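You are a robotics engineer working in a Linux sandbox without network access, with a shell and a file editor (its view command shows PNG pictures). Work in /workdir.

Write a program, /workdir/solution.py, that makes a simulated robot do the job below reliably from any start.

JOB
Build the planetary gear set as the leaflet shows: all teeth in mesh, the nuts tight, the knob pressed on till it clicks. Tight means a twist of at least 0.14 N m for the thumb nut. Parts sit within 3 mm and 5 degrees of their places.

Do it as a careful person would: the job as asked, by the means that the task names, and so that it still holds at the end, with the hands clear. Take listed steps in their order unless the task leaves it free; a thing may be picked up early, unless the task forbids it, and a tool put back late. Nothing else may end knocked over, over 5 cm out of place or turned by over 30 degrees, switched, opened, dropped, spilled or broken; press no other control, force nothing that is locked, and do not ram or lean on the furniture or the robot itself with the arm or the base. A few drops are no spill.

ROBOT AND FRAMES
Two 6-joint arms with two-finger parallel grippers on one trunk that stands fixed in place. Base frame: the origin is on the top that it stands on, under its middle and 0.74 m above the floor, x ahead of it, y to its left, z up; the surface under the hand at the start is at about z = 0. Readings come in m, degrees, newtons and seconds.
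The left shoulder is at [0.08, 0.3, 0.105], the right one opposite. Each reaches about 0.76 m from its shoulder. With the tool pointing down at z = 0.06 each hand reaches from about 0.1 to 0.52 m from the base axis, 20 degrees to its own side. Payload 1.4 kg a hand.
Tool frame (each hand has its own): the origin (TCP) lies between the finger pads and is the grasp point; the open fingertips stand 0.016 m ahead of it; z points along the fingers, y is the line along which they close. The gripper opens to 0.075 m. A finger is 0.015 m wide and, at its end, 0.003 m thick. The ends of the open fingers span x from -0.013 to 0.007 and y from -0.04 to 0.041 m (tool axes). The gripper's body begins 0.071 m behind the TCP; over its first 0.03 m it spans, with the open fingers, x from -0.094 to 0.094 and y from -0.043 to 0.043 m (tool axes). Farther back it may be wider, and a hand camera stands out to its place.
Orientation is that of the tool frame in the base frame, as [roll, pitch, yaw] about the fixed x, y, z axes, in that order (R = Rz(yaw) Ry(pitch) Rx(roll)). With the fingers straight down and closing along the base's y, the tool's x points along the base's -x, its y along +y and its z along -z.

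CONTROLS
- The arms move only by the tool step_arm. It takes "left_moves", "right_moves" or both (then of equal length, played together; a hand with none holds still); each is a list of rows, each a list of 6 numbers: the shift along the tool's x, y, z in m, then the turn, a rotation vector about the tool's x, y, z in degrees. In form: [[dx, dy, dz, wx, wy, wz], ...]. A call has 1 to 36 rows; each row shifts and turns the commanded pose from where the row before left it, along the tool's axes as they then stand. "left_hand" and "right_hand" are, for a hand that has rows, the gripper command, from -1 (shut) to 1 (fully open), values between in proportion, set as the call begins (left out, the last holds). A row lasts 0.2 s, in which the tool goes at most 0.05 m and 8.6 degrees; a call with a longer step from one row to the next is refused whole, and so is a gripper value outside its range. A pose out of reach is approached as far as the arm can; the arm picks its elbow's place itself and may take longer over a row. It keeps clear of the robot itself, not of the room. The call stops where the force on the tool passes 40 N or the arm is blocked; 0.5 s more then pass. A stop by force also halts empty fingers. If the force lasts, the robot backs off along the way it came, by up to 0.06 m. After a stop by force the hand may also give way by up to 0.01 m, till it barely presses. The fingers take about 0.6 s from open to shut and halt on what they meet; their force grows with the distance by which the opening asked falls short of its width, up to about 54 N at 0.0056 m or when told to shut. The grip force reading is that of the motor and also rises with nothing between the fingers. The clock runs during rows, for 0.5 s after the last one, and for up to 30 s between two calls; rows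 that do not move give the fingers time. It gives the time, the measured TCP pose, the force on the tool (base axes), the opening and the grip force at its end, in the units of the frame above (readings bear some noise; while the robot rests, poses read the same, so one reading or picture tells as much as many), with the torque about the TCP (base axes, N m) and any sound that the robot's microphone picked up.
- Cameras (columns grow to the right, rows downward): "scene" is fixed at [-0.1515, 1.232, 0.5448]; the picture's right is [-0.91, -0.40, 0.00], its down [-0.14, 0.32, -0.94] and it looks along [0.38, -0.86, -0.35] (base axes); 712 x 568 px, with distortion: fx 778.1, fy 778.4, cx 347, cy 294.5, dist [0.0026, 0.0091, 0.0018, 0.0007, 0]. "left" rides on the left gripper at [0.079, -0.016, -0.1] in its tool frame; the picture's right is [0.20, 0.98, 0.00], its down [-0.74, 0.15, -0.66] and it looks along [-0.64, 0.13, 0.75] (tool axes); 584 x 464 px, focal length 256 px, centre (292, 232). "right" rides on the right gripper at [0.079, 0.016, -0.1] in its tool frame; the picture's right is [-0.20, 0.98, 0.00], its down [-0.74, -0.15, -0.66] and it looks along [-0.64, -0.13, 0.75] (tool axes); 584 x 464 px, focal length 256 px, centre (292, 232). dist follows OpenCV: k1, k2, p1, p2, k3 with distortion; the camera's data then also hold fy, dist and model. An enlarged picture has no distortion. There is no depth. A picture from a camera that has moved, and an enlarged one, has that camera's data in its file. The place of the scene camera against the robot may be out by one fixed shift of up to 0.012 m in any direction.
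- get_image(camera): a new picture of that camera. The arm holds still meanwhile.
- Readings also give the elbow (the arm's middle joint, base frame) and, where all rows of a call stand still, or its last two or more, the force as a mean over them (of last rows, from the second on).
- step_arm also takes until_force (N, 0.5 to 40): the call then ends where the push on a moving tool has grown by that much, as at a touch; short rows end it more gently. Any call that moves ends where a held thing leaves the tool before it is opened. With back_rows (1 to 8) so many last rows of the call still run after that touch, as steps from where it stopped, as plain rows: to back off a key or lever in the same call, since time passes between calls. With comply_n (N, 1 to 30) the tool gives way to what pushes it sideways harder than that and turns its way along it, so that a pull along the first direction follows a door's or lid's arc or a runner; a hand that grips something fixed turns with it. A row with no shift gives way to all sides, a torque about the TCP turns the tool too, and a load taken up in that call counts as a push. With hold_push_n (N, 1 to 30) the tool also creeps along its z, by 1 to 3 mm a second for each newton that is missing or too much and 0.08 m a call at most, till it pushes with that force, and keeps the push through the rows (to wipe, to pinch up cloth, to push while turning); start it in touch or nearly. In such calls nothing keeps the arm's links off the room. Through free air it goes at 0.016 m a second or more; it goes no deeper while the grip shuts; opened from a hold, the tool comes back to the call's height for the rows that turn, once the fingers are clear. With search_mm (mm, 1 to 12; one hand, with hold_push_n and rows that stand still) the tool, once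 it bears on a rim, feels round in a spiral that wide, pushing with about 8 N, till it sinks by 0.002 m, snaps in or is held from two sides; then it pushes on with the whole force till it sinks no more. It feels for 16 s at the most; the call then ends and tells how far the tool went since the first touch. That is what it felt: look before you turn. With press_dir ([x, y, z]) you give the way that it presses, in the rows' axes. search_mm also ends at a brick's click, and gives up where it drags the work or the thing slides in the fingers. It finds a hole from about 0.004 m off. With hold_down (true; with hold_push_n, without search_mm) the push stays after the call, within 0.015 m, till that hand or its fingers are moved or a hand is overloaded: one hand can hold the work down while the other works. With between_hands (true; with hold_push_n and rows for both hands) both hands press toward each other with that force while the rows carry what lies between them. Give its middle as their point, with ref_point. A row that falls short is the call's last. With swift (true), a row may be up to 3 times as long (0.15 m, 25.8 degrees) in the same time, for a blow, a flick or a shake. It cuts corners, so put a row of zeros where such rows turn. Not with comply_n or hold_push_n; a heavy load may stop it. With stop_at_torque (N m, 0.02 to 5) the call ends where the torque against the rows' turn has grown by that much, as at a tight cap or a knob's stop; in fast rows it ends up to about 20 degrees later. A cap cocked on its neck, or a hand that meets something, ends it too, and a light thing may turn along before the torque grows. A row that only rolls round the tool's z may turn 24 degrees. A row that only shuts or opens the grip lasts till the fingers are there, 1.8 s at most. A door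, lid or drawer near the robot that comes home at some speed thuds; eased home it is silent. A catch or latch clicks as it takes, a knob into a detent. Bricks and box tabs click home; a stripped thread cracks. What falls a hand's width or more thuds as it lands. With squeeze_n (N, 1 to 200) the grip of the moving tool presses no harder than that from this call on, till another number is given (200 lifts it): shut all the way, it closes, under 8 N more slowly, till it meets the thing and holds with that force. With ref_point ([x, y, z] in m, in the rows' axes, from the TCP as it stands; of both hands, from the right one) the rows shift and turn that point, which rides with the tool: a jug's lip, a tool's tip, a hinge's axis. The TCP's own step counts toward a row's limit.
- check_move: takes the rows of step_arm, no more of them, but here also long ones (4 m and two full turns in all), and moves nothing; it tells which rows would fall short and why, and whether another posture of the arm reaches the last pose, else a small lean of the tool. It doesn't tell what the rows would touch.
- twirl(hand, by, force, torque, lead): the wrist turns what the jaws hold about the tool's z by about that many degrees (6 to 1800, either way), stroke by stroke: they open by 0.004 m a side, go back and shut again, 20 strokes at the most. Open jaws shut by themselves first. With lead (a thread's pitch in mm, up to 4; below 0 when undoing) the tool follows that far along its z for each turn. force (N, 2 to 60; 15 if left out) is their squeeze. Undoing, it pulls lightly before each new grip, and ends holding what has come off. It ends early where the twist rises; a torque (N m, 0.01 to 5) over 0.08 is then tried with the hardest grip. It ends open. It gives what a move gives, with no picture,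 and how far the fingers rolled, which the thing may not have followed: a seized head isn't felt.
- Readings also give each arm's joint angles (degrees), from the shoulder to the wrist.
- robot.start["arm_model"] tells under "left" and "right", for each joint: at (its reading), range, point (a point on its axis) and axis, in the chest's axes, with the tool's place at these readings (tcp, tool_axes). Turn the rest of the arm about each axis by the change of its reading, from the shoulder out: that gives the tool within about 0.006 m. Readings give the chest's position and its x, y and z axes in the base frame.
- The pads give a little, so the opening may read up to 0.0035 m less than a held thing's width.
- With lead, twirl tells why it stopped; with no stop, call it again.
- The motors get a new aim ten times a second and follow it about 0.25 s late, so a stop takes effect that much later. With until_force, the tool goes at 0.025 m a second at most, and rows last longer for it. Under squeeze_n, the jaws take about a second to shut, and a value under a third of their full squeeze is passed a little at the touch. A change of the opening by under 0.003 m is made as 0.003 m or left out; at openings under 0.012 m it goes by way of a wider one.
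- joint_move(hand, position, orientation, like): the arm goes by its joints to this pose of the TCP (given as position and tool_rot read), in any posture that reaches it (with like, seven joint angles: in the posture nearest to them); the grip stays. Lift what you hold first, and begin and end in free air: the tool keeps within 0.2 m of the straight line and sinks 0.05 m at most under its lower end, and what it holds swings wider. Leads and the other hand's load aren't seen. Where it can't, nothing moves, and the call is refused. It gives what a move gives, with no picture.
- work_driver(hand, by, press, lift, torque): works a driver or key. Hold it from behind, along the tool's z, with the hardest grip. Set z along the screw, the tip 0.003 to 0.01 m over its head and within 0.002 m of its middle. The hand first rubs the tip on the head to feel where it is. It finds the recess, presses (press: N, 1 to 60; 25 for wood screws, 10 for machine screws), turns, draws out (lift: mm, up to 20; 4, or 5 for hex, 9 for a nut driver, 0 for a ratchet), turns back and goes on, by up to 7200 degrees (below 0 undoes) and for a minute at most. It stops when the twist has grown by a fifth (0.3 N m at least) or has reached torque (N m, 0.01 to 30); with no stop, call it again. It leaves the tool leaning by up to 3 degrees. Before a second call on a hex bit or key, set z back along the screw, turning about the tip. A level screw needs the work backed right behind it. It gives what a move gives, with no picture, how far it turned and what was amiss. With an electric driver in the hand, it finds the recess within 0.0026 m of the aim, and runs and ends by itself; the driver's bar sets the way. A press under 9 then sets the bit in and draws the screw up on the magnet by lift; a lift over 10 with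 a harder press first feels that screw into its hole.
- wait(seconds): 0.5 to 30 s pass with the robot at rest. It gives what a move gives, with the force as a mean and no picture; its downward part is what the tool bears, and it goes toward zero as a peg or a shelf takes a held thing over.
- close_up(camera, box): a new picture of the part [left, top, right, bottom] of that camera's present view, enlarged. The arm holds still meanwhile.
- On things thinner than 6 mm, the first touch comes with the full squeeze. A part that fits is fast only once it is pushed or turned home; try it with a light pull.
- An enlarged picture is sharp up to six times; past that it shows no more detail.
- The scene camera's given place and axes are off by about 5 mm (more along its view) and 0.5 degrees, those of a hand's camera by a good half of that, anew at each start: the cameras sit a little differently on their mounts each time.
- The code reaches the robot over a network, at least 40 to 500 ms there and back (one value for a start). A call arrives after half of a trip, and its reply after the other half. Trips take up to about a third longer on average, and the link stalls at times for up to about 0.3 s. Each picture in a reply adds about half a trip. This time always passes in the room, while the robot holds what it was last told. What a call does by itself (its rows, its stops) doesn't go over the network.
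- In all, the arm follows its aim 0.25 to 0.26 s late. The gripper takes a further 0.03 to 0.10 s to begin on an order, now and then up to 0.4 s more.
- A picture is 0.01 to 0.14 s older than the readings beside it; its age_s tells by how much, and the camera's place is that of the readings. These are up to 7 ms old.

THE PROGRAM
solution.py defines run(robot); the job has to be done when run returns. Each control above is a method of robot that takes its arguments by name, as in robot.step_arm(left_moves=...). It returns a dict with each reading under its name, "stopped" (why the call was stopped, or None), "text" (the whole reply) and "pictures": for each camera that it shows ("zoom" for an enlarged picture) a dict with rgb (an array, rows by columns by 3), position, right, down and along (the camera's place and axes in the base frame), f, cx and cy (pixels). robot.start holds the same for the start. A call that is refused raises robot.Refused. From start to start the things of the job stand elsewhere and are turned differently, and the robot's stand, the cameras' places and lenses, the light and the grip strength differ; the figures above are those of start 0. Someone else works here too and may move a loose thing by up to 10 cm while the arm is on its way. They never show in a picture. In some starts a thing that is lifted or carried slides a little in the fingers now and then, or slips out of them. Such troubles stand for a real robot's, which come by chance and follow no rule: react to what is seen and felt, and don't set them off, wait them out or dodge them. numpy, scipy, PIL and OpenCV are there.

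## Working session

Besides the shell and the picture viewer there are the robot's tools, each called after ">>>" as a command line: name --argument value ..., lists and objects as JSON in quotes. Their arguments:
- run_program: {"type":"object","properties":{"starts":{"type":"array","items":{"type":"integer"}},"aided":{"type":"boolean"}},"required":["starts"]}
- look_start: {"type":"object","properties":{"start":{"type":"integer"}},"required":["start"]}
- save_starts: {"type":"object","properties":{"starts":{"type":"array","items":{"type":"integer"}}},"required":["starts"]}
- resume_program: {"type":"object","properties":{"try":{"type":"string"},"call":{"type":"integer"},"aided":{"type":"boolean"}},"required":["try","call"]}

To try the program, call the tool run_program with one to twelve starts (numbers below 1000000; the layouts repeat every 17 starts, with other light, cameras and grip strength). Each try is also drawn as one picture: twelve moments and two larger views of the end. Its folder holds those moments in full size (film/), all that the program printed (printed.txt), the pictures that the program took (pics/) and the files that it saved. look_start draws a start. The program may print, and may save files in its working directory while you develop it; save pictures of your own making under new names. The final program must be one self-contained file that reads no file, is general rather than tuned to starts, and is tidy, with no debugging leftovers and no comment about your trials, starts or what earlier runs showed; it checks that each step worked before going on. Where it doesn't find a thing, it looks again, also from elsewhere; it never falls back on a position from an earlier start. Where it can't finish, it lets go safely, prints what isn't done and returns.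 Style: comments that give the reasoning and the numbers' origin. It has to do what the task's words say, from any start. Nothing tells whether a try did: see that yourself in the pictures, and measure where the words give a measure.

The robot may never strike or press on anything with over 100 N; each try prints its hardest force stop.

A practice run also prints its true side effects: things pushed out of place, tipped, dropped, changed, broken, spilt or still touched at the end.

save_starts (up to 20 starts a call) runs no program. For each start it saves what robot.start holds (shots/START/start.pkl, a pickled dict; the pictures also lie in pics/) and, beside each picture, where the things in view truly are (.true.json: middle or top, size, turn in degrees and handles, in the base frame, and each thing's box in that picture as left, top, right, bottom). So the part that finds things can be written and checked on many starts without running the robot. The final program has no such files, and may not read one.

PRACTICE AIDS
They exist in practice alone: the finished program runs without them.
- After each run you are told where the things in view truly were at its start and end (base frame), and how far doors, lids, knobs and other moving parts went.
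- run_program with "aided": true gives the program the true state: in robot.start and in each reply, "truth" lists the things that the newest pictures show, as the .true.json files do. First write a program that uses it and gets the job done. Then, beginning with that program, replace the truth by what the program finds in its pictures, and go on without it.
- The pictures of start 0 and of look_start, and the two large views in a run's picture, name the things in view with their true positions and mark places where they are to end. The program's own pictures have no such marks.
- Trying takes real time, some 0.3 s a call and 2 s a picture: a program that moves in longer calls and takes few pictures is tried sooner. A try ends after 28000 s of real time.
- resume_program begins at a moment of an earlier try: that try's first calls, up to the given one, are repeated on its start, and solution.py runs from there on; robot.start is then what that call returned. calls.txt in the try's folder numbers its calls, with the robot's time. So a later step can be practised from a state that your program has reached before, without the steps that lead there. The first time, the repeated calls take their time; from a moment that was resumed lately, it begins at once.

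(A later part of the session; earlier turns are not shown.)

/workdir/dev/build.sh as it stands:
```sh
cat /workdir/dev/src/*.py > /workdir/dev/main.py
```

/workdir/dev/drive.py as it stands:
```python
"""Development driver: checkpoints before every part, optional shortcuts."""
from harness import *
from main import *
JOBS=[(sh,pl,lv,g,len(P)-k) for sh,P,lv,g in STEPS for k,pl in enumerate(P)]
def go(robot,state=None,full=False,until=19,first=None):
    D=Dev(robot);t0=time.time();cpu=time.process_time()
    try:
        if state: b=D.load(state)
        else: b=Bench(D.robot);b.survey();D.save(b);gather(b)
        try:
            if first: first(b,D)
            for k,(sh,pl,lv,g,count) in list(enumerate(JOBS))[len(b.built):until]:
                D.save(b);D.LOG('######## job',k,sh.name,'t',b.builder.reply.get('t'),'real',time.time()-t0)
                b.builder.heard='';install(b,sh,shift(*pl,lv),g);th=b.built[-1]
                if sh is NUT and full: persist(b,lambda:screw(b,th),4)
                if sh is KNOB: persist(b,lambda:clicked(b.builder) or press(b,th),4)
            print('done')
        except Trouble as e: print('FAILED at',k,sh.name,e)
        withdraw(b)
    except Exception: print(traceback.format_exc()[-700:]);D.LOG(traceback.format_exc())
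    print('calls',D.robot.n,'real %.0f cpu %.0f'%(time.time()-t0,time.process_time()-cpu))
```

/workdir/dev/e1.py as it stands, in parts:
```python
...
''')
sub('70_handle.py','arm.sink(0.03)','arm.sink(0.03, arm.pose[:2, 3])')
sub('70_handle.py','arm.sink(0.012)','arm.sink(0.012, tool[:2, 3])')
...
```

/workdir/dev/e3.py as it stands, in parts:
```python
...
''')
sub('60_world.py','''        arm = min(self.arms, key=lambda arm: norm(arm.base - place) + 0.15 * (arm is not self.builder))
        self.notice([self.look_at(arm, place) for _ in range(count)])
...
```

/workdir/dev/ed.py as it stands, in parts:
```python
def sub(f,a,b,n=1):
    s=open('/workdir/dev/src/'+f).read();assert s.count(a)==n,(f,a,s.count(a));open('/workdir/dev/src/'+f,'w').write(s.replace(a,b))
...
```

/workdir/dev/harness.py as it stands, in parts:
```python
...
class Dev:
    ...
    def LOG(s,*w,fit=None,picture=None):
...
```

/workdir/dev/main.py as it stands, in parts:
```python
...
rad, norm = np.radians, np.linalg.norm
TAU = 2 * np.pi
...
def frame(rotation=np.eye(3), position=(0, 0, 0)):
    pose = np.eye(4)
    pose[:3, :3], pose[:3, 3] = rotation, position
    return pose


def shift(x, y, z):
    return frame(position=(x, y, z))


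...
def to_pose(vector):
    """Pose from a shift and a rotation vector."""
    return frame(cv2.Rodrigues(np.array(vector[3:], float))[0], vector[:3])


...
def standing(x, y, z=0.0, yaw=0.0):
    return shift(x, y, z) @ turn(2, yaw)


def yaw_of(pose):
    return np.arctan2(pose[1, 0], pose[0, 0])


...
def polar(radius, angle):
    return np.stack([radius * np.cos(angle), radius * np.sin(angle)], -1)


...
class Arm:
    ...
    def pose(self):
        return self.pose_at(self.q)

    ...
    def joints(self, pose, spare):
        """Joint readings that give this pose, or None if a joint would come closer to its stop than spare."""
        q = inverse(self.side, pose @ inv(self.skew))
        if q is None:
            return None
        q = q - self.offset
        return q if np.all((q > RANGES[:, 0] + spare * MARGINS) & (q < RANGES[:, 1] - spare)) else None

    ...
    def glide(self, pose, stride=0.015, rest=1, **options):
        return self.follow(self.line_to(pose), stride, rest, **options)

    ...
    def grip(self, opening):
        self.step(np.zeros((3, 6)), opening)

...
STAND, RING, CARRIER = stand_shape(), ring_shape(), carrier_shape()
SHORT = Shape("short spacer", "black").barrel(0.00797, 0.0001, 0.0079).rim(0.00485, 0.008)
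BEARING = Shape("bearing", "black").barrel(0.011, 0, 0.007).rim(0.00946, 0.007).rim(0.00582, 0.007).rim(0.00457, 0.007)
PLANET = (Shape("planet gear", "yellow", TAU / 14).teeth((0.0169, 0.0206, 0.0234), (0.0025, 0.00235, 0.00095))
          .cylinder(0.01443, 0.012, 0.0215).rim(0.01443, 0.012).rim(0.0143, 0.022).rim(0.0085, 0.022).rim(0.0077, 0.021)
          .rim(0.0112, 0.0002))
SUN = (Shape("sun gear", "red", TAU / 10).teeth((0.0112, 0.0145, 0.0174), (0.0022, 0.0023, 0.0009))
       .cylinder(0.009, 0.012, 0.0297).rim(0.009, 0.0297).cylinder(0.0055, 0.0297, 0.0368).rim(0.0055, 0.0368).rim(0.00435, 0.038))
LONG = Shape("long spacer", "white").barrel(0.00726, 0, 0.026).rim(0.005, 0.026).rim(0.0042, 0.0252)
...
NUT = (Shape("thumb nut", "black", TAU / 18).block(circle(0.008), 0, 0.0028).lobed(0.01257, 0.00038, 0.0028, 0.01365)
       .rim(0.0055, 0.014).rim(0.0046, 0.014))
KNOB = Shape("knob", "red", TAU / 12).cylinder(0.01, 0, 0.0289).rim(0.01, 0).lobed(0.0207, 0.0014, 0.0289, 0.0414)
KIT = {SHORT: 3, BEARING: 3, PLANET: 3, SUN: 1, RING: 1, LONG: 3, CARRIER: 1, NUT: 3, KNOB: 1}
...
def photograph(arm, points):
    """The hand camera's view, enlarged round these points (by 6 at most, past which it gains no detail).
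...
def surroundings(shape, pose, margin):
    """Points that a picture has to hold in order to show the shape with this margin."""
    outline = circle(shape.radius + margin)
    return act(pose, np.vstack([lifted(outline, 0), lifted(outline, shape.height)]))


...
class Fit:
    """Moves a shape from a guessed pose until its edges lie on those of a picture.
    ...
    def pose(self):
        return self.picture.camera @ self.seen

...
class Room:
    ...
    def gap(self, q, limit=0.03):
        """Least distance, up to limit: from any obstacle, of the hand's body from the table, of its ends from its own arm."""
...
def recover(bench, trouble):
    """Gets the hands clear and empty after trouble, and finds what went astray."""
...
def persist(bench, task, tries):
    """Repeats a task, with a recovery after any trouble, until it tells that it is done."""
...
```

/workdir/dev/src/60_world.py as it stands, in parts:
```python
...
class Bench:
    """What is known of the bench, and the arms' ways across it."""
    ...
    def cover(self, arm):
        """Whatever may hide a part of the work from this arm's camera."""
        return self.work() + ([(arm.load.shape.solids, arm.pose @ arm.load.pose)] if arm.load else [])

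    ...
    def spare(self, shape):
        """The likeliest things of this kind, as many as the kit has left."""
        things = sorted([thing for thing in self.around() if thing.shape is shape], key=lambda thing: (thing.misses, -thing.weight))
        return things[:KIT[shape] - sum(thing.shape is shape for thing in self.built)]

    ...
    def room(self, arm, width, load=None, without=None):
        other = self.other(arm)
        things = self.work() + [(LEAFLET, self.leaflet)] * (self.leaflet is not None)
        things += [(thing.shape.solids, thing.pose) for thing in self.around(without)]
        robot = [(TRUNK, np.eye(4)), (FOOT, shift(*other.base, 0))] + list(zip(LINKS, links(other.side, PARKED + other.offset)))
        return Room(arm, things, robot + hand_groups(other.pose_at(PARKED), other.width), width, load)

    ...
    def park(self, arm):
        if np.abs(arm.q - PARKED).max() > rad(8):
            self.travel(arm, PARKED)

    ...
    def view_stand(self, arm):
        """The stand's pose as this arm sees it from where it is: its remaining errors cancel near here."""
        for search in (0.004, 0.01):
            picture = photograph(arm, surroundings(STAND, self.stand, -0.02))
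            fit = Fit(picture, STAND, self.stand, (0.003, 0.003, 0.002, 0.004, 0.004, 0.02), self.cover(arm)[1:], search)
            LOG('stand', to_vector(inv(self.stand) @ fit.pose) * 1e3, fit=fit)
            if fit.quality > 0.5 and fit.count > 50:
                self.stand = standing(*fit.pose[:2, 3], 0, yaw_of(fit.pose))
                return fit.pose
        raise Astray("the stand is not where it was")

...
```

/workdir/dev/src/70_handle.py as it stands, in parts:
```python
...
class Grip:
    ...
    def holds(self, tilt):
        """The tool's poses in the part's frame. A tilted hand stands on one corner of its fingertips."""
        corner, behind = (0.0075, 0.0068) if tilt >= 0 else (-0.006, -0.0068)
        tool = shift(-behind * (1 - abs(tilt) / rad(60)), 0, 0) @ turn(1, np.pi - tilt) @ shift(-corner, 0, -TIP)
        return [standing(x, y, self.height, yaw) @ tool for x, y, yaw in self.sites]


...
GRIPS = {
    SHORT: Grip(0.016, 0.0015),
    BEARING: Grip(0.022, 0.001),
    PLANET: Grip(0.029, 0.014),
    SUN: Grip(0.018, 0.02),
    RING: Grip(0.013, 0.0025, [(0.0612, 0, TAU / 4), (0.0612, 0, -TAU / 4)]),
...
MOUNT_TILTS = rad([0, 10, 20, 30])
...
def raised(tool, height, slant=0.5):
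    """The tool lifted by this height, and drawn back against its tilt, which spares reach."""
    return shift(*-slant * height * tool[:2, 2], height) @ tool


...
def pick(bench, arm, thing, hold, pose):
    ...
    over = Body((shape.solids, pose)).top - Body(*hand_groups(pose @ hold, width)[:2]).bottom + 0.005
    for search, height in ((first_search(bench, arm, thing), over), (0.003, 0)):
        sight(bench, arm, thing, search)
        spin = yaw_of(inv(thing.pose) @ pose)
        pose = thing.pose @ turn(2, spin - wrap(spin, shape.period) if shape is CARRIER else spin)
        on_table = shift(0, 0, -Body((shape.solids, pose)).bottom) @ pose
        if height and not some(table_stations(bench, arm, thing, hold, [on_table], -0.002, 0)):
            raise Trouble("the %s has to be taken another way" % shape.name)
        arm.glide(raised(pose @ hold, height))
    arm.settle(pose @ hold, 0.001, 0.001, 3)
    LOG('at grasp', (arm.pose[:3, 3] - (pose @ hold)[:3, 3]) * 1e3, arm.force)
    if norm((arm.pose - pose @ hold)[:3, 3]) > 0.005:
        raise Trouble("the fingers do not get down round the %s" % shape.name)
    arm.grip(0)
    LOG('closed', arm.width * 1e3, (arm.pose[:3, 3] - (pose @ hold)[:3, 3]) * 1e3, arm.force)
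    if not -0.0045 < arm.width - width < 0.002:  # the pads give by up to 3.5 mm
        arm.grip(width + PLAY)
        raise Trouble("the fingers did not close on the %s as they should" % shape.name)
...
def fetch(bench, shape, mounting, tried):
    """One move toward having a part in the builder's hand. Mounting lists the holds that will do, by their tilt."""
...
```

View /workdir/dev/a.png

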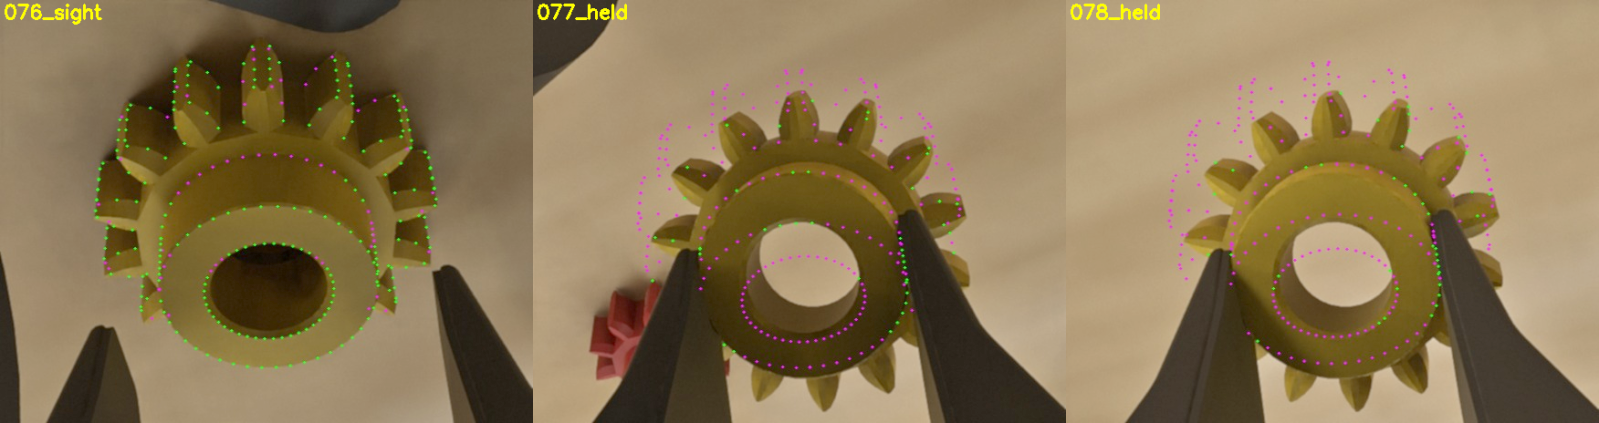

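```bash
cd /workdir/runs; for d in 034_start89 035_start89; do awk '{c=substr($4,1,2); m["cl"]="c";m["st"]="s";m["ch"]="k"; if(NR%100==1&&NR>130)printf " [%d]",NR; if(NR>130)printf "%s",m[c]}' $d/calls.txt; echo; echo; done; grep -E "####|==== p|TROUBLE" 035_start89/log.txt | cut -c1-75 | sed 's/########//; s/real.*//; s/====//' | grep -v job | tr '\n' ';' | sed 's/  */ /g'
```

```text
sscscssscscssscsccsssssssssssccscscsssscsccssssssssssssccscscsssssscsc [201]cssssssssssscckksckscsssssscksccssssssssssccscscssscsccsssssssssccscscssssscsccsssssssssccksckscssss [301]sscsccsccsssssccscscssscsccsccssssssccskksccsccsccsccsccsccsccsccsccsccsccsccsccsccsccskkkkkksckscss [401]ssckscssssssssskscscssssscsccsccssssssscckksckscssssscksccsccsssssccsssssccssccsccsccsccsccsccsccscc [501]sccsccsccsccsccsccsccskscscsssssscscssssssscscsssscsccscccccsssssssccscscssscsccsssssssssssssccscscs [601]sssscsccssssssssssccscscsssssscsccssssssssssssccscscsssscsccssssssssscckkkkkksckscssssscksccsssssscc [701]scsscsssssscssssssscsssssscssssscsssscssssscsssscsssssscssssscsssssssssssssscsscscssssscsccsssssssss [801]sccscsscsssscsssscssssscssssscssssscsssssscssssscssssscssssscssssssssssssscsscscsssscsccsssssssccscs [901]scsssscssssscssssssscssssscsssscssssscssssscssssscssssscsssssssssscsscscsssscsccsssssssssssccsssssss [1001]ssssccssccsssssssssssssss

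sscscssscsccssssssssssccscscssscsccssssssssssssccscscsssscsccssssssssc [201]csssssssssscckksckscsssssscksccssssssssssssssccscscssssscsccssssssssccscscsssssscsccsssssssssssccksc [301]kscssscsccsccssssccscscssscsccsccsssssccskksccsccsccsccsccsccsccsccsccsccsccsccsccsccsccskkkkkkscksc [401]sssssckscssssssskscscsssscsccsccssssscckksckskksckscssssscksccsccsssssccssssssccssccsccsccsccsccsccs [501]ccsccsccsccsccsccsccsccsccskscscssssscscssssssscscsssssscsccscccccsssssssccscscssscsccsssssssssssssc [601]cssssssssccscscssscsccsssssssssccscscssssscsccsssssssssssccsccscsssscsccsssssssscckkkkkksckscssssssc [701]ksccssssssccscsscsssscssssscssssscssssscsssscsssssscsssssscssssscsssscssssssssssssssscsscscssscsccss [801]ssssssccscsscsssscsssscssssscssssscssssscssssscssssssscsssscssssscsssssssssssscsscscssssscsccssssccs [901]csscsssscssssscsssssscssssscssssscssssscssssscssssscsssssscssssssssssssscsscscsssscsccsssssssccssccs [1001]sssssssssss

131 pick short spacer right [ 230.8 -345.2] r 0.177 tilt 0;154 pick short spacer right [ 154.6 -130.6] r 0.194 tilt 0;179 pick short spacer right [231.9 182. ] r 0.512 tilt 20;214 pick bearing right [ 0.3 -118.8] r 0.191 tilt 0;247 pick bearing right [282.8 -43. ] r 0.34 tilt 0;270 pick bearing right [445.2 -57.9] r 0.455 tilt 0;298 pick planet gear right [ 64.1 -90. ] r 0.21 tilt 0;319 pick planet gear right [155.2 64.9] r 0.377 tilt 0;394 pick planet gear left [133.3 230.4] r 0.101 tilt 0;406 put down planet gear [120. 20. 0.];417 pick planet gear right [120.6 19.1] r 0.325 tilt 0;440 pick sun gear right [53.7 50.9] r 0.351 tilt 0;444 TROUBLE the sun gear has to be taken another way;446 pick sun gear right [55.9 57. ] r 0.357 tilt 0;528 pick ring gear right [ 701.8 -337.8] r 0.643 tilt 40;538 put down ring gear [ 300. -480. 0.];546 pick ring gear right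 [ 305.8 -485.1] r 0.308 tilt 0;575 pick long spacer right [ 269.8 -361.3] r 0.219 tilt 0;611 pick long spacer right [160.6 -26.9] r 0.291 tilt 0;633 pick long spacer right [344.9 22.7] r 0.43 tilt 0;659 pick carrier right [ 463.5 -367.4] r 0.409 tilt 0;687 pick thumb nut right [ 164.1 -263.9] r 0.11 tilt 0;787 pick thumb nut right [ 420.6 -269.4] r 0.362 tilt 0;880 pick thumb nut right [ 463.3 -239.5] r 0.408 tilt 0;974 pick knob right [373.7 -52.8] r 0.399 tilt 0;
```

```bash
cd /workdir/runs; for d in 030_* 033_* 035_*; do grep " press " $d/log.txt | sed 's/\[/ /g;s/\]/ /g' | awk -v d=$d '{f=$8; if(f>m)m=f; n++} END{printf "%s:%d/%.0f ", substr(d,10),n,m}'; done; echo; tail -22 034_start89/calls.txt | awk '{printf "%s %.1f %s; ",$1,$2-p,substr($4,1,2); p=$2}'; echo; grep -A30 "job 18" 035_start89/log.txt | cut -c1-140 | tail -14; grep " press " 035_start106/log.txt | cut -c1-120
```

```text
52:12/20 53:0/0 54:8/21 55:7/18 56:0/0 57:11/25 58:11/23 59:11/23 60:6/23 61:9/24 62:10/26 63:0/0 69:14/21 70:12/20 71:9/22 72:10/27 73:10/20 74:9/20 76:11/22 77:5/20 78:9/22 79:0/0 80:11/20 81:15/26 102:11/23 104:15/24 105:11/24 106:8/22 108:11/26 109:10/23 111:5/21 112:7/18 113:9/24 117:6/16 89:6/15 94:6/25 
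1004 1533.6 st; 1005 0.1 cl; 1006 0.1 cl; 1007 1.5 st; 1008 1.6 st; 1009 0.1 cl; 1010 0.1 cl; 1011 1.2 st; 1012 1.0 st; 1013 1.0 st; 1014 1.4 st; 1015 1.4 st; 1016 1.4 st; 1017 1.4 st; 1018 1.4 st; 1019 1.4 st; 1020 1.3 st; 1021 1.6 st; 1022 1.4 st; 1023 1.2 st; 1024 1.6 st; 1025 4.2 st; 
990   sink 4.38 owed 5.38 [2.2 0.8 4.1]
991   rocked 1.2 54 [-0.7 -0.5 -0.8]
991 gate 60 [-0.1  0.8 54. ] [-0.7 -0.5 -0.8]
991 seat 53 [-0.1  0.8  1. ] [-0.7 -0.5 -0.8] [-1. -1. -2.]
994 stand [-0.1 -0.3  0.9  1.3  2.2  1.2] q0.79 n229 #213
995 seen knob [ 0.9  0.7 -0.3] z 53.7 q0.88 n157 #214
998 stand [0.1 0.3 0.6 2.4 1.8 0.6] q0.82 n223 #215
999 seen knob [ 0.9  0.9 -0.4] z 53.2 q0.94 n137 #216
1001   press [1.2 0.4 0.3] [-0.2  0.   0.7] 
1002   press [ 0.9  0.5 -0.4] [0.7 0.4 4.8] 
1003   press [-0.2  0.1 -0.6] [2.1 0.5 8.3] 
1004   press [-1.1  0.2 -1. ] [-0.3 -0.2  8.9] 
1005   press [-0.6 -0.3 -1.3] [-0.5 -0.2 12.2] 
1006   press [ 0.4 -0.4 -2.3] [-1.1  0.2 14.9] snap
1025   press [1.3 0.9 0.5] [3.  1.2 3.4] 
1026   press [0.1 0.3 0. ] [2.1 1.2 6.9] 
1027   press [ 0.   0.  -0.3] [0.3 0.3 8. ] 
1028   press [ 0.2 -0.4 -0.7] [ 0.5  0.5 11.2] 
1029   press [ 0.5 -0.1 -1. ] [-0.6 -0.5 13. ] 
1030   press [ 0.5 -0.2 -1.1] [ 0.8  0.7 17.4] 
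1031   press [ 0.  -0.3 -1.5] [-0.2 -0.4 18.4] 
1032   press [ 0.4  0.4 -2.5] [ 1.   1.  22.1] snap
```

```bash
cd /workdir/runs; sed -n 131,143p 034_start89/calls.txt | awk '{printf "%s %.1f %s; ",$1,$2-p,substr($4,1,2); p=$2}'; echo; grep -l "slipped out\|left the\|lies badly" 02[7-9]*/log.txt 03*/log.txt | while read f; do echo "== $f"; grep -B3 -A1 -m2 "slipped out\|left the" $f | cut -c1-125; done 2>/dev/null | head -60; cat ../dev/topple.py
```

```text
131 178.0 st; 132 23.3 st; 133 0.1 cl; 134 1.7 st; 135 0.1 cl; 136 1.2 st; 137 2.2 st; 138 2.2 st; 139 0.0 cl; 140 1.7 st; 141 0.1 cl; 142 1.1 st; 143 1.4 st; 
== 030_start53/log.txt
== 031_start53/log.txt
157 closed 11.6 [ 1.3 -0.7  3.8] [ 2.3 -1.4  0.9]
160 held ring gear [-0.7 -0.6  0.2] lean 0.603 slid 0.947 [-0.7 -0.6  0.2] 0.601 q0.95 n340 #19
160 ==== put down ring gear [ 160. -460.    0.]
161 TROUBLE the ring gear slipped out
165 look #20
== 033_start69/log.txt
279 at grasp [ 0.5 -0.1  0.7] [-0.8  0.   2. ]
280 closed 20.3 [0.5 0.4 0.8] [1.4 1.  1.9]
282 held bearing [-0.1 -0.2  0. ] lean 1.63 slid 0.722 [ 0.  -0.2 -0. ] 1.86 q0.73 n151 #47
283 TROUBLE the bearing slipped out
287 look #48
== 035_start104/log.txt
"""Dev scenario: lay parts on their sides, then fetch them again."""
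from drive import *
def shots(b,D,a,place,name,out):
    for yaw in (0,70):
        try:
            be=bearing_of(place-a.base)+rad(yaw)
            b.reach(a,hand_pose((*place,.075),be),.04)
            p=photograph(a,surroundings(NUT,standing(*place),.035));D.LOG('fallen',name,picture=p)
            out.append(dict(name=name,place=place,rgb=p.rgb,f=p.f,centre=p.centre,q=p.q,width=p.width,arm=a.name,wide=False))
        except Trouble as e: print(name,e)
def topple(shapes):
  def first(b,D):
    a=b.builder;out=[]
    for sh in shapes:
      try:
        things=b.spare(sh)
        tilt,lean=next((t,l) for t,l in ((rad(-25),rad(-72)),(rad(-15),rad(-62)),(rad(45),rad(70))) if some(grasps(b,a,things,t,GRIPS[sh].holds(t),())))
        if sh in(SHORT,BEARING,PLANET,NUT): lean*=84/72
        _,(_,th,hold,pose)=next(grasps(b,a,things,tilt,GRIPS[sh].holds(tilt),()))
        pick(b,a,th,hold,pose)
        places=a.base+grid(.4,.02);r=norm(places-a.base,axis=1)
        ok=(b.table.shares(places[:,None]+circle(.07,12))[...,0].min(1)>.6)&(r>.22)&(r<.45)&(places[:,0]>.18)
        for o in [t for t in b.around() if t.weight>1]+[Thing(STAND,b.stand)]: ok&=norm(places-o.place,axis=1)>o.shape.radius+.05
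        cands=list(places[ok][b.chance.permutation(ok.sum())][:12])+[th.place]
        spot=next(p for up in (.001,.006,.012,.02,.03) for pl in cands for p in some(table_stations(b,a,th,hold,[standing(*pl,up,y)@sh.lying(lean) for y in HEADINGS],.002)))
        b.reach(a,raised(spot@hold,LOOK));a.glide(spot@hold);a.settle(spot@hold,.003,.002);a.load=None;a.grip(.06);a.glide(raised(a.pose,LOOK))
        place=act(spot,(0,0,sh.waist))[:2]
        shots(b,D,a,place,sh.name,out)
        pickle.dump(out,open('fallen.pkl','wb'))
        hidden=[t for t in b.spare(sh)];keep=[(t,t.misses) for t in hidden]
        b.look_round(place)
        n=KIT[sh];real=b.spare
        b.spare=lambda s:[t for t in real(s) if t not in hidden]
        D.LOG('######## fetch fallen',sh.name,place*1e3)
        tried=set();count=[0]
        def task():
            count[0]+=1
            fetch(b,sh,[(t,GRIPS[sh].holds(t)) for t in MOUNT_TILTS],tried);return bool(a.load)
        try: persist(b,task,8);print('fetched',sh.name,count[0])
        except Trouble as e: print('NOT fetched',sh.name)
        del b.spare
        recover(b,None)
      except (Trouble,StopIteration) as e:
        print('topple',sh.name,repr(e));recover(b,None)
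    b.park(a);D.save(b)
  return firstgrep: 02[7-9]*/log.txt: No such file or directory
```

```bash
cd /workdir/runs; grep -A14 -B9 "slipped out" 033_start69/log.txt | grep "==== pick" | cut -c1-100; grep -A12 "slipped out" 033_start69/log.txt | grep things | grep -oE "\('beari', [^)]*\)" | tr '\n' ' '; grep -B12 "slipped out" 033_start69/log.txt | head -0; grep things 033_start69/log.txt | sed -n 2p | grep -oE "\('beari', [^)]*\)" | tr '\n' ' '; echo; grep -A14 -B9 "slipped out" 031_start53/log.txt | grep "==== p" | cut -c1-100; sed -n 281,285p 033_start69/calls.txt; sed -n 159,163p 031_start53/calls.txt
```

```text
273 ==== pick bearing right [ 376.  -167.1] r 0.343 tilt 0
302 ==== pick bearing right [ 362.4 -177.5] r 0.326 tilt 0
('beari', [384, -88], 4.93) ('beari', [627, -209], 0.05) ('beari', [362, -178], 1.43) ('beari', [216, -184], 4.79) ('beari', [376, -167], 4.87) ('beari', [384, -88], 4.93) ('beari', [627, -209], 0.05) 
146 ==== pick ring gear right [ 607.5 -501.4] r 0.583 tilt 15
160 ==== put down ring gear [ 160. -460.    0.]
168 ==== pick ring gear right [ 369.5 -562. ] r 0.405 tilt 0
281 338.8 s step_arm
282 338.8 s close_up
283 341.3 s step_arm
284 342.2 s step_arm
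285 345.6 s step_arm
159 283.9 s close_up
160 284.6 s close_up
161 288.8 s step_arm
162 290.6 s step_arm
163 293.8 s step_arm
```

```bash
cd /workdir/dev; cat > e5.py <<'E'
from ed import *
sub('70_handle.py','''        arm.glide(raised(pose @ hold, height))
''','''        arm.glide(raised(pose @ hold, height), 0.015 if height else 0.005)  # slowly at last: the tips may meet the table
''')
sub('60_world.py','''            fit = Fit(picture, STAND, self.stand, (0.003, 0.003, 0.002, 0.004, 0.004, 0.02), self.cover(arm)[1:], search)
''','''            fit = Fit(picture, STAND, self.stand, doubt, cover, search)
            if fit.quality < 0.7:  # working a part in may have turned the stand by some degrees
                fit = Fit(picture, STAND, standing(*fit.pose[:3, 3], yaw_of(fit.pose)), doubt, cover)
''')
sub('60_world.py','''        for search in (0.004, 0.01):
            picture = photograph(arm, surroundings(STAND, self.stand, -0.02))''','''        doubt, cover = (0.003, 0.003, 0.002, 0.004, 0.004, 0.02), self.cover(arm)[1:]
        for search in (0.004, 0.01):
            picture = photograph(arm, surroundings(STAND, self.stand, -0.02))''')
E
python e5.py; sh build.sh
sed -i "s#^START=.*#START=pickle.load(open('/workdir/shots/7/start.pkl','rb'))#" fake.py vp.py
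cat > drop.py <<'E'
"""Dev scenario: let parts fall from a tilted, moving hand, then fetch them again."""
from drive import *
import copy
def drops(shapes):
  def first(b,D):
    a=b.builder;res=[]
    for sh in shapes:
      mounting=[(t,GRIPS[sh].holds(t)) for t in MOUNT_TILTS];count=[0];tried=set()
      def task():
          count[0]+=1;fetch(b,sh,mounting,tried);return bool(a.load)
      n=KIT[sh];hidden=[]
      try:
        with contextlib.redirect_stdout(io.StringIO()): persist(b,task,6)
        dummy=copy.copy(sh);GRIPS[dummy]=GRIPS[sh];KIT[dummy]=2
        hidden=b.spare(sh)[:n-1]
        for t in hidden: t.keep=t.votes;t.shape,t.votes=dummy,{dummy:100}
        del KIT[dummy];KIT[sh]=1
        oldspare=Bench.spare
        b.spare=lambda s:[t for t in hidden] if s is dummy else oldspare(b,s)
        for _ in range(50):
            here=a.pose;goal=shift(*here[:3,3]+np.r_[b.chance.uniform(-.03,.03,2),.02])@to_pose(np.r_[0,0,0,polar(b.chance.uniform(.3,.6),b.chance.uniform(0,TAU)),0])@frame(here[:3,:3])
            q=a.joints(goal,rad(3))
            if q is not None and b.room(a,.06,a.load).gap(q)>.015 and norm(goal[:2,3]-b.stand[:2,3])>.11: a.glide(goal);break
        load,a.load=a.load,None;a.grip(.06);a.grip(0);a.load=load
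        D.LOG('######## dropped',sh.name,a.pose[:3,3]*1e3)
        count[0]=0;tried=set()
        with contextlib.suppress(Trouble): recover(b,None)
        try:
            with contextlib.redirect_stdout(io.StringIO()): persist(b,task,14)
            res.append('%s ok %d'%(sh.name,count[0]))
        except Trouble as e: res.append('%s LOST'%sh.name)
        D.LOG('######## result',res[-1])
        with contextlib.suppress(Trouble): recover(b,None)
      except Trouble as e:
        res.append('%s setup %s'%(sh.name,e))
        with contextlib.suppress(Trouble): recover(b,None)
      KIT[sh]=n;b.__dict__.pop('spare',None)
      for t in hidden: t.shape,t.votes=sh,t.keep
    print(res);b.park(a)
  return first
E
cat > sol_drop.py <<'E'
import sys
sys.path.insert(0,'/workdir/dev')
from drop import *
def run(robot):
    k=int(os.getcwd().split('start')[-1]);kinds=[SUN,PLANET,LONG,NUT,KNOB,SHORT,BEARING]
    go(robot,until=0,first=drops([kinds[(k*2+j)%7] for j in range(5)]))
E
python fake.py "[3]" | head -2 | cut -c1-200; grep -n "^import" harness.py
```

```text
== 3 right r 0.31 OK {'calls': 265, 'rows': 2055, 'checks': 16} 23s
     ==== screw 247.50 0.00
2:import sys,os,pickle,time,traceback,io
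4:import numpy as np,cv2
5:import main
```

```bash
cp /workdir/dev/sol_drop.py /workdir/solution.py
```

```text
(no output)
```

>>> run_program --starts '[0,3,4,6,7,8,11,12,14,15]' --aided true

```text
start 0: the program ran to its end; ended at 2768 s after 1925 calls; force stops 0; side effects: none; picture: runs/036_start0/film.png
truly, at the start (base frame, m): gear stand middle [0.32, 0.087, 0.038], turned -87.0 degrees; short spacer middle [0.435, 0.359, 0.004], turned -168.0 degrees; sealed bearing middle [0.42, 0.491, 0.004], turned 102.0 degrees; planet gear middle [0.343, 0.309, 0.011], turned -128.0 degrees; sun gear middle [0.254, 0.222, 0.019], turned 26.0 degrees; short spacer middle [0.33, 0.201, 0.004], turned 150.0 degrees; sealed bearing middle [0.203, 0.444, 0.004], turned -86.0 degrees; ring gear middle [0.366, -0.306, 0.009], turned 55.0 degrees; planet gear middle [0.181, 0.219, 0.011], turned -20.0 degrees; short spacer middle [0.401, -0.061, 0.004], turned -57.0 degrees; sealed bearing middle [0.45, 0.271, 0.004], turned 144.0 degrees; planet gear middle [0.455, 0.097, 0.011], turned 20.0 degrees; long spacer middle [0.182, -0.164, 0.013], turned 70.0 degrees; thumb nut middle [0.449, -0.068, 0.007], turned -129.0 degrees; thumb nut middle [0.468, 0.176, 0.007], turned 72.0 degrees; hand knob middle [0.511, 0.431, 0.021], turned -164.0 degrees
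truly, at the end (base frame, m): gear stand middle [0.32, 0.087, 0.038], turned -87.0 degrees; short spacer middle [0.435, 0.359, 0.004], turned -168.0 degrees; sealed bearing middle [0.42, 0.491, 0.004], turned 102.0 degrees; planet gear middle [0.343, 0.309, 0.011], turned -128.0 degrees; sun gear middle [0.321, 0.178, 0.016], turned -47.0 degrees; long spacer middle [0.221, -0.183, 0.007], turned -97.0 degrees; short spacer middle [0.334, 0.204, 0.004], turned 152.0 degrees; sealed bearing middle [0.203, 0.444, 0.004], turned -86.0 degrees; ring gear middle [0.366, -0.306, 0.009], turned 55.0 degrees; planet gear middle [0.336, 0.401, 0.011], turned -21.0 degrees; long spacer middle [0.274, -0.174, 0.013], turned 106.0 degrees; short spacer middle [0.401, -0.061, 0.004], turned -57.0 degrees; sealed bearing middle [0.45, 0.271, 0.004], turned 144.0 degrees; planet gear middle [0.455, 0.097, 0.011], turned 20.0 degrees; long spacer middle [0.079, -0.038, 0.013], turned 54.0 degrees; carrier plate middle [0.168, 0.019, 0.004], turned 12.0 degrees
['sun gear LOST', 'planet gear ok 2', 'long spacer ok 2', 'thumb nut ok 8', 'knob LOST']
done
calls 1925 real 2841 cpu 516

start 3: the program ran to its end; ended at 2131 s after 1368 calls; force stops 0; side effects: none; picture: runs/036_start3/film.png
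truly, at the start (base frame, m): gear stand middle [0.336, -0.434, 0.038], turned 64.0 degrees; short spacer middle [0.216, -0.054, 0.004], turned -173.0 degrees; sealed bearing middle [0.272, -0.012, 0.004], turned 36.0 degrees; sun gear middle [0.491, -0.061, 0.019], turned -121.0 degrees; long spacer middle [0.283, -0.208, 0.013], turned 167.0 degrees; short spacer middle [0.37, -0.192, 0.004], turned 2.0 degrees; sealed bearing middle [0.334, -0.268, 0.004], turned 99.0 degrees; ring gear middle [0.426, -0.652, 0.009], turned 161.0 degrees; planet gear middle [0.144, -0.201, 0.011], turned -61.0 degrees; long spacer middle [0.13, -0.454, 0.013], turned 42.0 degrees; short spacer middle [0.304, -0.113, 0.004], turned 111.0 degrees; sealed bearing middle [0.508, 0.017, 0.004], turned -110.0 degrees; planet gear middle [0.42, -0.187, 0.011], turned -84.0 degrees; long spacer middle [0.407, -0.247, 0.013], turned 148.0 degrees; carrier plate middle [0.152, -0.369, 0.004], turned 92.0 degrees; thumb nut middle [0.147, -0.511, 0.007], turned -43.0 degrees
truly, at the end (base frame, m): gear stand middle [0.336, -0.434, 0.038], turned 64.0 degrees; short spacer middle [0.216, -0.054, 0.004], turned -173.0 degrees; sealed bearing middle [0.272, -0.012, 0.004], turned 36.0 degrees; long spacer middle [0.283, -0.208, 0.013], turned 167.0 degrees; short spacer middle [0.37, -0.192, 0.004], turned 2.0 degrees; sealed bearing middle [0.344, -0.25, 0.004], turned 83.0 degrees; ring gear middle [0.426, -0.652, 0.009], turned 161.0 degrees; planet gear middle [0.15, -0.024, 0.011], turned -8.0 degrees; long spacer middle [0.134, -0.579, 0.013], turned 179.0 degrees; short spacer middle [0.304, -0.113, 0.004], turned 111.0 degrees; sealed bearing middle [0.508, 0.017, 0.004],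 turned -110.0 degrees; planet gear middle [0.42, -0.187, 0.011], turned -84.0 degrees; long spacer middle [0.407, -0.247, 0.013], turned 148.0 degrees; carrier plate middle [0.152, -0.369, 0.004], turned 92.0 degrees; thumb nut middle [0.074, -0.599, 0.007], turned 64.0 degrees; thumb nut middle [0.25, -0.626, 0.007], turned 79.0 degrees
['bearing ok 1', 'sun gear LOST', 'planet gear ok 1', 'long spacer ok 6', 'thumb nut ok 1']
done
calls 1368 real 2365 cpu 408

start 4: the program ran to its end; ended at 2840 s after 1802 calls; force stops 0; side effects: none; picture: runs/036_start4/film.png
truly, at the start (base frame, m): gear stand middle [0.324, -0.179, 0.038], turned -45.0 degrees; sealed bearing middle [0.448, -0.065, 0.004], turned 166.0 degrees; planet gear middle [0.16, 0.064, 0.011], turned 100.0 degrees; sun gear middle [0.061, 0.057, 0.019], turned 10.0 degrees; long spacer middle [0.347, 0.017, 0.013], turned -146.0 degrees; short spacer middle [0.155, -0.131, 0.004], turned -97.0 degrees; sealed bearing middle [0.285, -0.047, 0.004], turned -125.0 degrees; ring gear middle [0.703, -0.347, 0.009], turned 22.0 degrees; planet gear middle [0.068, -0.087, 0.011], turned -30.0 degrees; long spacer middle [0.162, -0.028, 0.013], turned -157.0 degrees; short spacer middle [0.239, 0.177, 0.004], turned -124.0 degrees; sealed bearing middle [0.001, -0.118, 0.004], turned -59.0 degrees; planet gear middle [0.142, 0.226, 0.011], turned 171.0 degrees; carrier plate middle [0.47, -0.376, 0.004], turned -114.0 degrees; thumb nut middle [0.465, -0.245, 0.007], turned -127.0 degrees; thumb nut middle [0.421, -0.274, 0.007], turned 113.0 degrees
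truly, at the end (base frame, m): 
['planet gear LOST', 'long spacer ok 6', 'thumb nut ok 1', 'knob LOST', 'short spacer LOST']
done
calls 1802 real 3026 cpu 608

start 6: the program ran to its end; ended at 578 s after 378 calls; force stops 0; side effects: none; picture: runs/036_start6/film.png
truly, at the start (base frame, m): gear stand middle [0.38, -0.3, 0.038], turned -42.0 degrees; sealed bearing middle [0.16, 0.055, 0.004], turned 36.0 degrees; planet gear middle [0.237, -0.084, 0.011], turned -41.0 degrees; sun gear middle [0.22, 0.028, 0.019], turned -48.0 degrees; long spacer middle [0.457, -0.455, 0.013], turned -26.0 degrees; short spacer middle [0.471, -0.407, 0.004], turned -36.0 degrees; sealed bearing middle [0.119, -0.061, 0.004], turned 167.0 degrees; ring gear middle [0.652, -0.437, 0.009], turned -144.0 degrees; planet gear middle [0.217, -0.165, 0.011], turned 30.0 degrees; long spacer middle [0.332, -0.45, 0.013], turned 172.0 degrees; short spacer middle [0.539, -0.397, 0.004], turned -66.0 degrees; sealed bearing middle [0.253, -0.348, 0.004], turned -70.0 degrees; planet gear middle [0.134, -0.368, 0.011], turned 20.0 degrees; long spacer middle [0.451, -0.159, 0.013], turned -155.0 degrees; carrier plate middle [0.416, -0.576, 0.004], turned -178.0 degrees; thumb nut middle [0.503, -0.357, 0.007], turned 124.0 degrees
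truly, at the end (base frame, m): 
['short spacer ok 3', 'bearing ok 1', 'sun gear ok 1', 'planet gear ok 1', 'long spacer ok 4']
done
calls 378 real 788 cpu 112

start 7: the program ran to its end; ended at 1018 s after 683 calls; force stops 0; side effects: none; picture: runs/036_start7/film.png
truly, at the start (base frame, m): gear stand middle [0.372, 0.195, 0.038], turned 176.0 degrees; sealed bearing middle [0.188, 0.299, 0.004], turned 151.0 degrees; planet gear middle [0.385, 0.343, 0.011], turned -97.0 degrees; sun gear middle [0.423, 0.595, 0.019], turned -83.0 degrees; long spacer middle [0.281, 0.048, 0.013], turned 82.0 degrees; short spacer middle [0.151, 0.169, 0.004], turned -89.0 degrees; sealed bearing middle [0.213, 0.423, 0.004], turned -107.0 degrees; ring gear middle [0.408, -0.209, 0.009], turned 14.0 degrees; planet gear middle [0.128, 0.454, 0.011], turned -156.0 degrees; short spacer middle [0.312, 0.538, 0.004], turned 98.0 degrees; sealed bearing middle [0.437, 0.479, 0.004], turned 30.0 degrees; planet gear middle [0.268, 0.335, 0.011], turned 108.0 degrees; long spacer middle [0.487, -0.038, 0.013], turned -114.0 degrees; carrier plate middle [0.354, 0.025, 0.004], turned -97.0 degrees; thumb nut middle [0.225, 0.164, 0.007], turned 73.0 degrees; thumb nut middle [0.231, 0.226, 0.007], turned 65.0 degrees
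truly, at the end (base frame, m): gear stand middle [0.372, 0.195, 0.038], turned 176.0 degrees; sealed bearing middle [0.188, 0.299, 0.004], turned 151.0 degrees; planet gear middle [0.385, 0.343, 0.011], turned -97.0 degrees; sun gear middle [0.125, 0.595, 0.019], turned 118.0 degrees; long spacer middle [0.281, 0.048, 0.013], turned 82.0 degrees; short spacer middle [0.151, 0.169, 0.004], turned -89.0 degrees; sealed bearing middle [0.213, 0.423, 0.004], turned -107.0 degrees; ring gear middle [0.408, -0.209, 0.009], turned 14.0 degrees; short spacer middle [0.312, 0.538, 0.004], turned 98.0 degrees; sealed bearing middle [0.437, 0.479, 0.004], turned 30.0 degrees; planet gear middle [0.268, 0.335, 0.011], turned 108.0 degrees; long spacer middle [0.487, -0.038, 0.013], turned -114.0 degrees; carrier plate middle [0.354, 0.025, 0.004], turned -97.0 degrees; thumb nut middle [0.225, 0.164, 0.007], turned 73.0 degrees; thumb nut middle [0.355, 0.405, 0.007], turned -17.0 degrees; thumb nut middle [0.45, 0.032, 0.007], turned 175.0 degrees
['sun gear ok 4', 'planet gear ok 1', 'long spacer ok 5', 'thumb nut ok 1', 'knob LOST']
done
calls 683 real 1155 cpu 144

start 8: the program ran to its end; ended at 1561 s after 962 calls; force stops 0; side effects: none; picture: runs/036_start8/film.png
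truly, at the start (base frame, m): gear stand middle [0.398, -0.385, 0.038], turned 34.0 degrees; short spacer middle [0.388, -0.192, 0.004], turned 48.0 degrees; sealed bearing middle [0.225, -0.163, 0.004], turned 139.0 degrees; planet gear middle [0.175, -0.341, 0.011], turned 54.0 degrees; sun gear middle [0.071, -0.149, 0.019], turned -156.0 degrees; long spacer middle [0.48, -0.151, 0.013], turned -32.0 degrees; short spacer middle [0.264, -0.291, 0.004], turned -87.0 degrees; sealed bearing middle [0.52, -0.26, 0.004], turned 44.0 degrees; ring gear middle [0.712, -0.446, 0.009], turned -41.0 degrees; planet gear middle [0.469, -0.225, 0.011], turned -48.0 degrees; long spacer middle [0.31, -0.245, 0.013], turned -32.0 degrees; short spacer middle [0.537, -0.424, 0.004], turned 8.0 degrees; sealed bearing middle [0.341, -0.174, 0.004], turned 132.0 degrees; planet gear middle [0.416, -0.125, 0.011], turned -3.0 degrees; long spacer middle [0.479, -0.512, 0.013], turned -9.0 degrees; carrier plate middle [0.533, -0.611, 0.004], turned -99.0 degrees
truly, at the end (base frame, m): 
['long spacer ok 3', 'thumb nut ok 1', 'knob LOST', 'short spacer ok 1', 'bearing ok 1']
done
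calls 962 real 1733 cpu 304

start 11: the program ran to its end; ended at 1261 s after 739 calls; force stops 0; side effects: none; picture: runs/036_start11/film.png
truly, at the start (base frame, m): gear stand middle [0.31, 0.164, 0.038], turned -97.0 degrees; short spacer middle [0.429, 0.22, 0.004], turned 124.0 degrees; sealed bearing middle [0.407, 0.279, 0.004], turned -174.0 degrees; planet gear middle [0.458, 0.528, 0.011], turned 19.0 degrees; sun gear middle [0.34, 0.515, 0.019], turned -22.0 degrees; short spacer middle [0.445, 0.078, 0.004], turned -42.0 degrees; sealed bearing middle [0.365, 0.434, 0.004], turned -56.0 degrees; ring gear middle [0.39, -0.171, 0.009], turned 170.0 degrees; planet gear middle [0.403, 0.348, 0.011], turned -108.0 degrees; long spacer middle [0.265, -0.132, 0.013], turned -51.0 degrees; short spacer middle [0.449, 0.162, 0.004], turned -167.0 degrees; sealed bearing middle [0.262, 0.387, 0.004], turned 108.0 degrees; planet gear middle [0.243, 0.322, 0.011], turned 96.0 degrees; long spacer middle [0.11, 0.098, 0.013], turned -127.0 degrees; carrier plate middle [0.124, -0.126, 0.004], turned 7.0 degrees; thumb nut middle [0.152, 0.289, 0.007], turned -72.0 degrees
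truly, at the end (base frame, m): gear stand middle [0.31, 0.164, 0.038], turned -97.0 degrees; short spacer middle [0.415, 0.084, 0.008], turned 57.0 degrees; sealed bearing middle [0.407, 0.279, 0.004], turned -174.0 degrees; planet gear middle [0.458, 0.528, 0.011], turned 19.0 degrees; sun gear middle [0.34, 0.515, 0.019], turned -22.0 degrees; long spacer middle [0.101, 0.004, 0.013], turned -163.0 degrees; short spacer middle [0.223, 0.037, 0.004], turned -12.0 degrees; sealed bearing middle [0.365, 0.434, 0.004], turned -56.0 degrees; ring gear middle [0.39, -0.171, 0.009], turned 170.0 degrees; planet gear middle [0.403, 0.348, 0.011], turned -108.0 degrees; short spacer middle [0.449, 0.162, 0.004], turned -167.0 degrees; sealed bearing middle [0.262, 0.387, 0.004], turned 108.0 degrees; planet gear middle [0.27, 0.536, 0.011], turned 116.0 degrees; long spacer middle [0.11, 0.098, 0.013], turned -127.0 degrees; carrier plate middle [0.124, -0.126, 0.004], turned 7.0 degrees; thumb nut middle [0.335, -0.048, 0.007], turned 152.0 degrees
['planet gear ok 1', 'long spacer ok 6', 'thumb nut ok 3', 'knob LOST', 'short spacer ok 2']
done
calls 739 real 1464 cpu 173

start 12: the program ran to its end; ended at 3102 s after 2014 calls; force stops 0; side effects: none; picture: runs/036_start12/film.png
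truly, at the start (base frame, m): gear stand middle [0.431, -0.287, 0.038], turned -40.0 degrees; short spacer middle [0.373, -0.388, 0.004], turned -138.0 degrees; sealed bearing middle [0.254, -0.201, 0.004], turned -87.0 degrees; planet gear middle [0.227, -0.01, 0.011], turned -131.0 degrees; sun gear middle [0.394, -0.133, 0.019], turned -60.0 degrees; long spacer middle [0.505, -0.553, 0.013], turned -154.0 degrees; short spacer middle [0.463, -0.065, 0.004], turned 79.0 degrees; sealed bearing middle [0.035, -0.11, 0.004], turned 30.0 degrees; ring gear middle [0.744, -0.402, 0.009], turned -105.0 degrees; planet gear middle [0.278, -0.066, 0.011], turned 159.0 degrees; long spacer middle [0.236, -0.293, 0.013], turned -84.0 degrees; short spacer middle [0.17, -0.282, 0.004], turned 101.0 degrees; sealed bearing middle [0.185, 0.024, 0.004], turned -141.0 degrees; planet gear middle [0.102, 0.059, 0.011], turned 30.0 degrees; long spacer middle [0.406, -0.417, 0.013], turned 113.0 degrees; carrier plate middle [0.68, -0.574, 0.004], turned -129.0 degrees
truly, at the end (base frame, m): 
['thumb nut ok 2', 'knob LOST', 'short spacer ok 3', 'bearing LOST', 'sun gear ok 3']
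done
calls 2014 real 3137 cpu 592

start 14: the program ran to its end; ended at 2218 s after 1825 calls; force stops 0; side effects: none; picture: runs/036_start14/film.png
truly, at the start (base frame, m): gear stand middle [0.293, 0.074, 0.038], turned -94.0 degrees; short spacer middle [0.354, 0.219, 0.004], turned -156.0 degrees; sealed bearing middle [0.319, 0.268, 0.004], turned 165.0 degrees; planet gear middle [0.22, 0.423, 0.011], turned -59.0 degrees; sun gear middle [0.46, 0.299, 0.019], turned 42.0 degrees; sealed bearing middle [0.204, 0.186, 0.004], turned -179.0 degrees; ring gear middle [0.519, -0.239, 0.009], turned -13.0 degrees; planet gear middle [0.173, 0.28, 0.011], turned 110.0 degrees; long spacer middle [0.477, -0.045, 0.013], turned 85.0 degrees; short spacer middle [0.431, 0.099, 0.004], turned 146.0 degrees; sealed bearing middle [0.414, 0.031, 0.004], turned -114.0 degrees; planet gear middle [0.44, 0.159, 0.011], turned 134.0 degrees; long spacer middle [0.411, -0.136, 0.013], turned -125.0 degrees; carrier plate middle [0.185, -0.223, 0.004], turned 112.0 degrees; thumb nut middle [0.414, -0.022, 0.007], turned -149.0 degrees; thumb nut middle [0.276, -0.303, 0.007], turned -126.0 degrees
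truly, at the end (base frame, m): gear stand middle [0.293, 0.074, 0.038], turned -94.0 degrees; short spacer middle [0.354, 0.219, 0.004], turned -156.0 degrees; sealed bearing middle [0.318, 0.265, 0.004], turned 165.0 degrees; planet gear middle [0.22, 0.423, 0.011], turned -59.0 degrees; sun gear middle [0.363, 0.377, 0.019], turned 168.0 degrees; long spacer middle [0.087, 0.004, 0.013], turned 146.0 degrees; sealed bearing middle [0.204, 0.186, 0.004], turned -179.0 degrees; ring gear middle [0.519, -0.239, 0.009], turned -13.0 degrees; planet gear middle [0.295, 0.489, 0.011], turned 176.0 degrees; long spacer middle [0.477, -0.045, 0.013], turned 85.0 degrees; short spacer middle [0.431, 0.099, 0.004], turned 146.0 degrees; sealed bearing middle [0.414, 0.031, 0.004], turned -114.0 degrees; planet gear middle [0.44, 0.159, 0.011], turned 134.0 degrees; long spacer middle [0.411, -0.136, 0.013], turned -125.0 degrees; carrier plate middle [0.185, -0.223, 0.004], turned 112.0 degrees; thumb nut middle [0.414, -0.022, 0.007], turned -149.0 degrees
['sun gear ok 2', 'planet gear ok 1', 'long spacer ok 4', 'thumb nut ok 3', 'knob LOST']
done
calls 1825 real 2528 cpu 527

start 15: the program ran to its end; ended at 1708 s after 1296 calls; force stops 0; side effects: none; picture: runs/036_start15/film.png
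truly, at the start (base frame, m): gear stand middle [0.345, -0.247, 0.038], turned 126.0 degrees; short spacer middle [0.291, -0.378, 0.004], turned 98.0 degrees; sealed bearing middle [0.191, -0.295, 0.004], turned 116.0 degrees; planet gear middle [0.035, -0.097, 0.011], turned 147.0 degrees; sun gear middle [0.327, -0.01, 0.019], turned -172.0 degrees; long spacer middle [0.399, -0.355, 0.013], turned 116.0 degrees; sealed bearing middle [0.163, -0.065, 0.004], turned 124.0 degrees; ring gear middle [0.649, -0.422, 0.009], turned 35.0 degrees; planet gear middle [0.407, -0.076, 0.011], turned 115.0 degrees; long spacer middle [0.227, -0.389, 0.013], turned -120.0 degrees; sealed bearing middle [0.496, -0.22, 0.004], turned 106.0 degrees; planet gear middle [0.229, 0.004, 0.011], turned 100.0 degrees; long spacer middle [0.58, -0.293, 0.013], turned 38.0 degrees; carrier plate middle [0.492, -0.489, 0.004], turned 71.0 degrees; thumb nut middle [0.476, -0.131, 0.007], turned -168.0 degrees; thumb nut middle [0.342, -0.463, 0.007], turned 179.0 degrees
truly, at the end (base frame, m): 
['long spacer LOST', 'thumb nut ok 1', 'knob LOST', 'short spacer ok 3', 'bearing ok 1']
done
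calls 1296 real 2056 cpu 429
```

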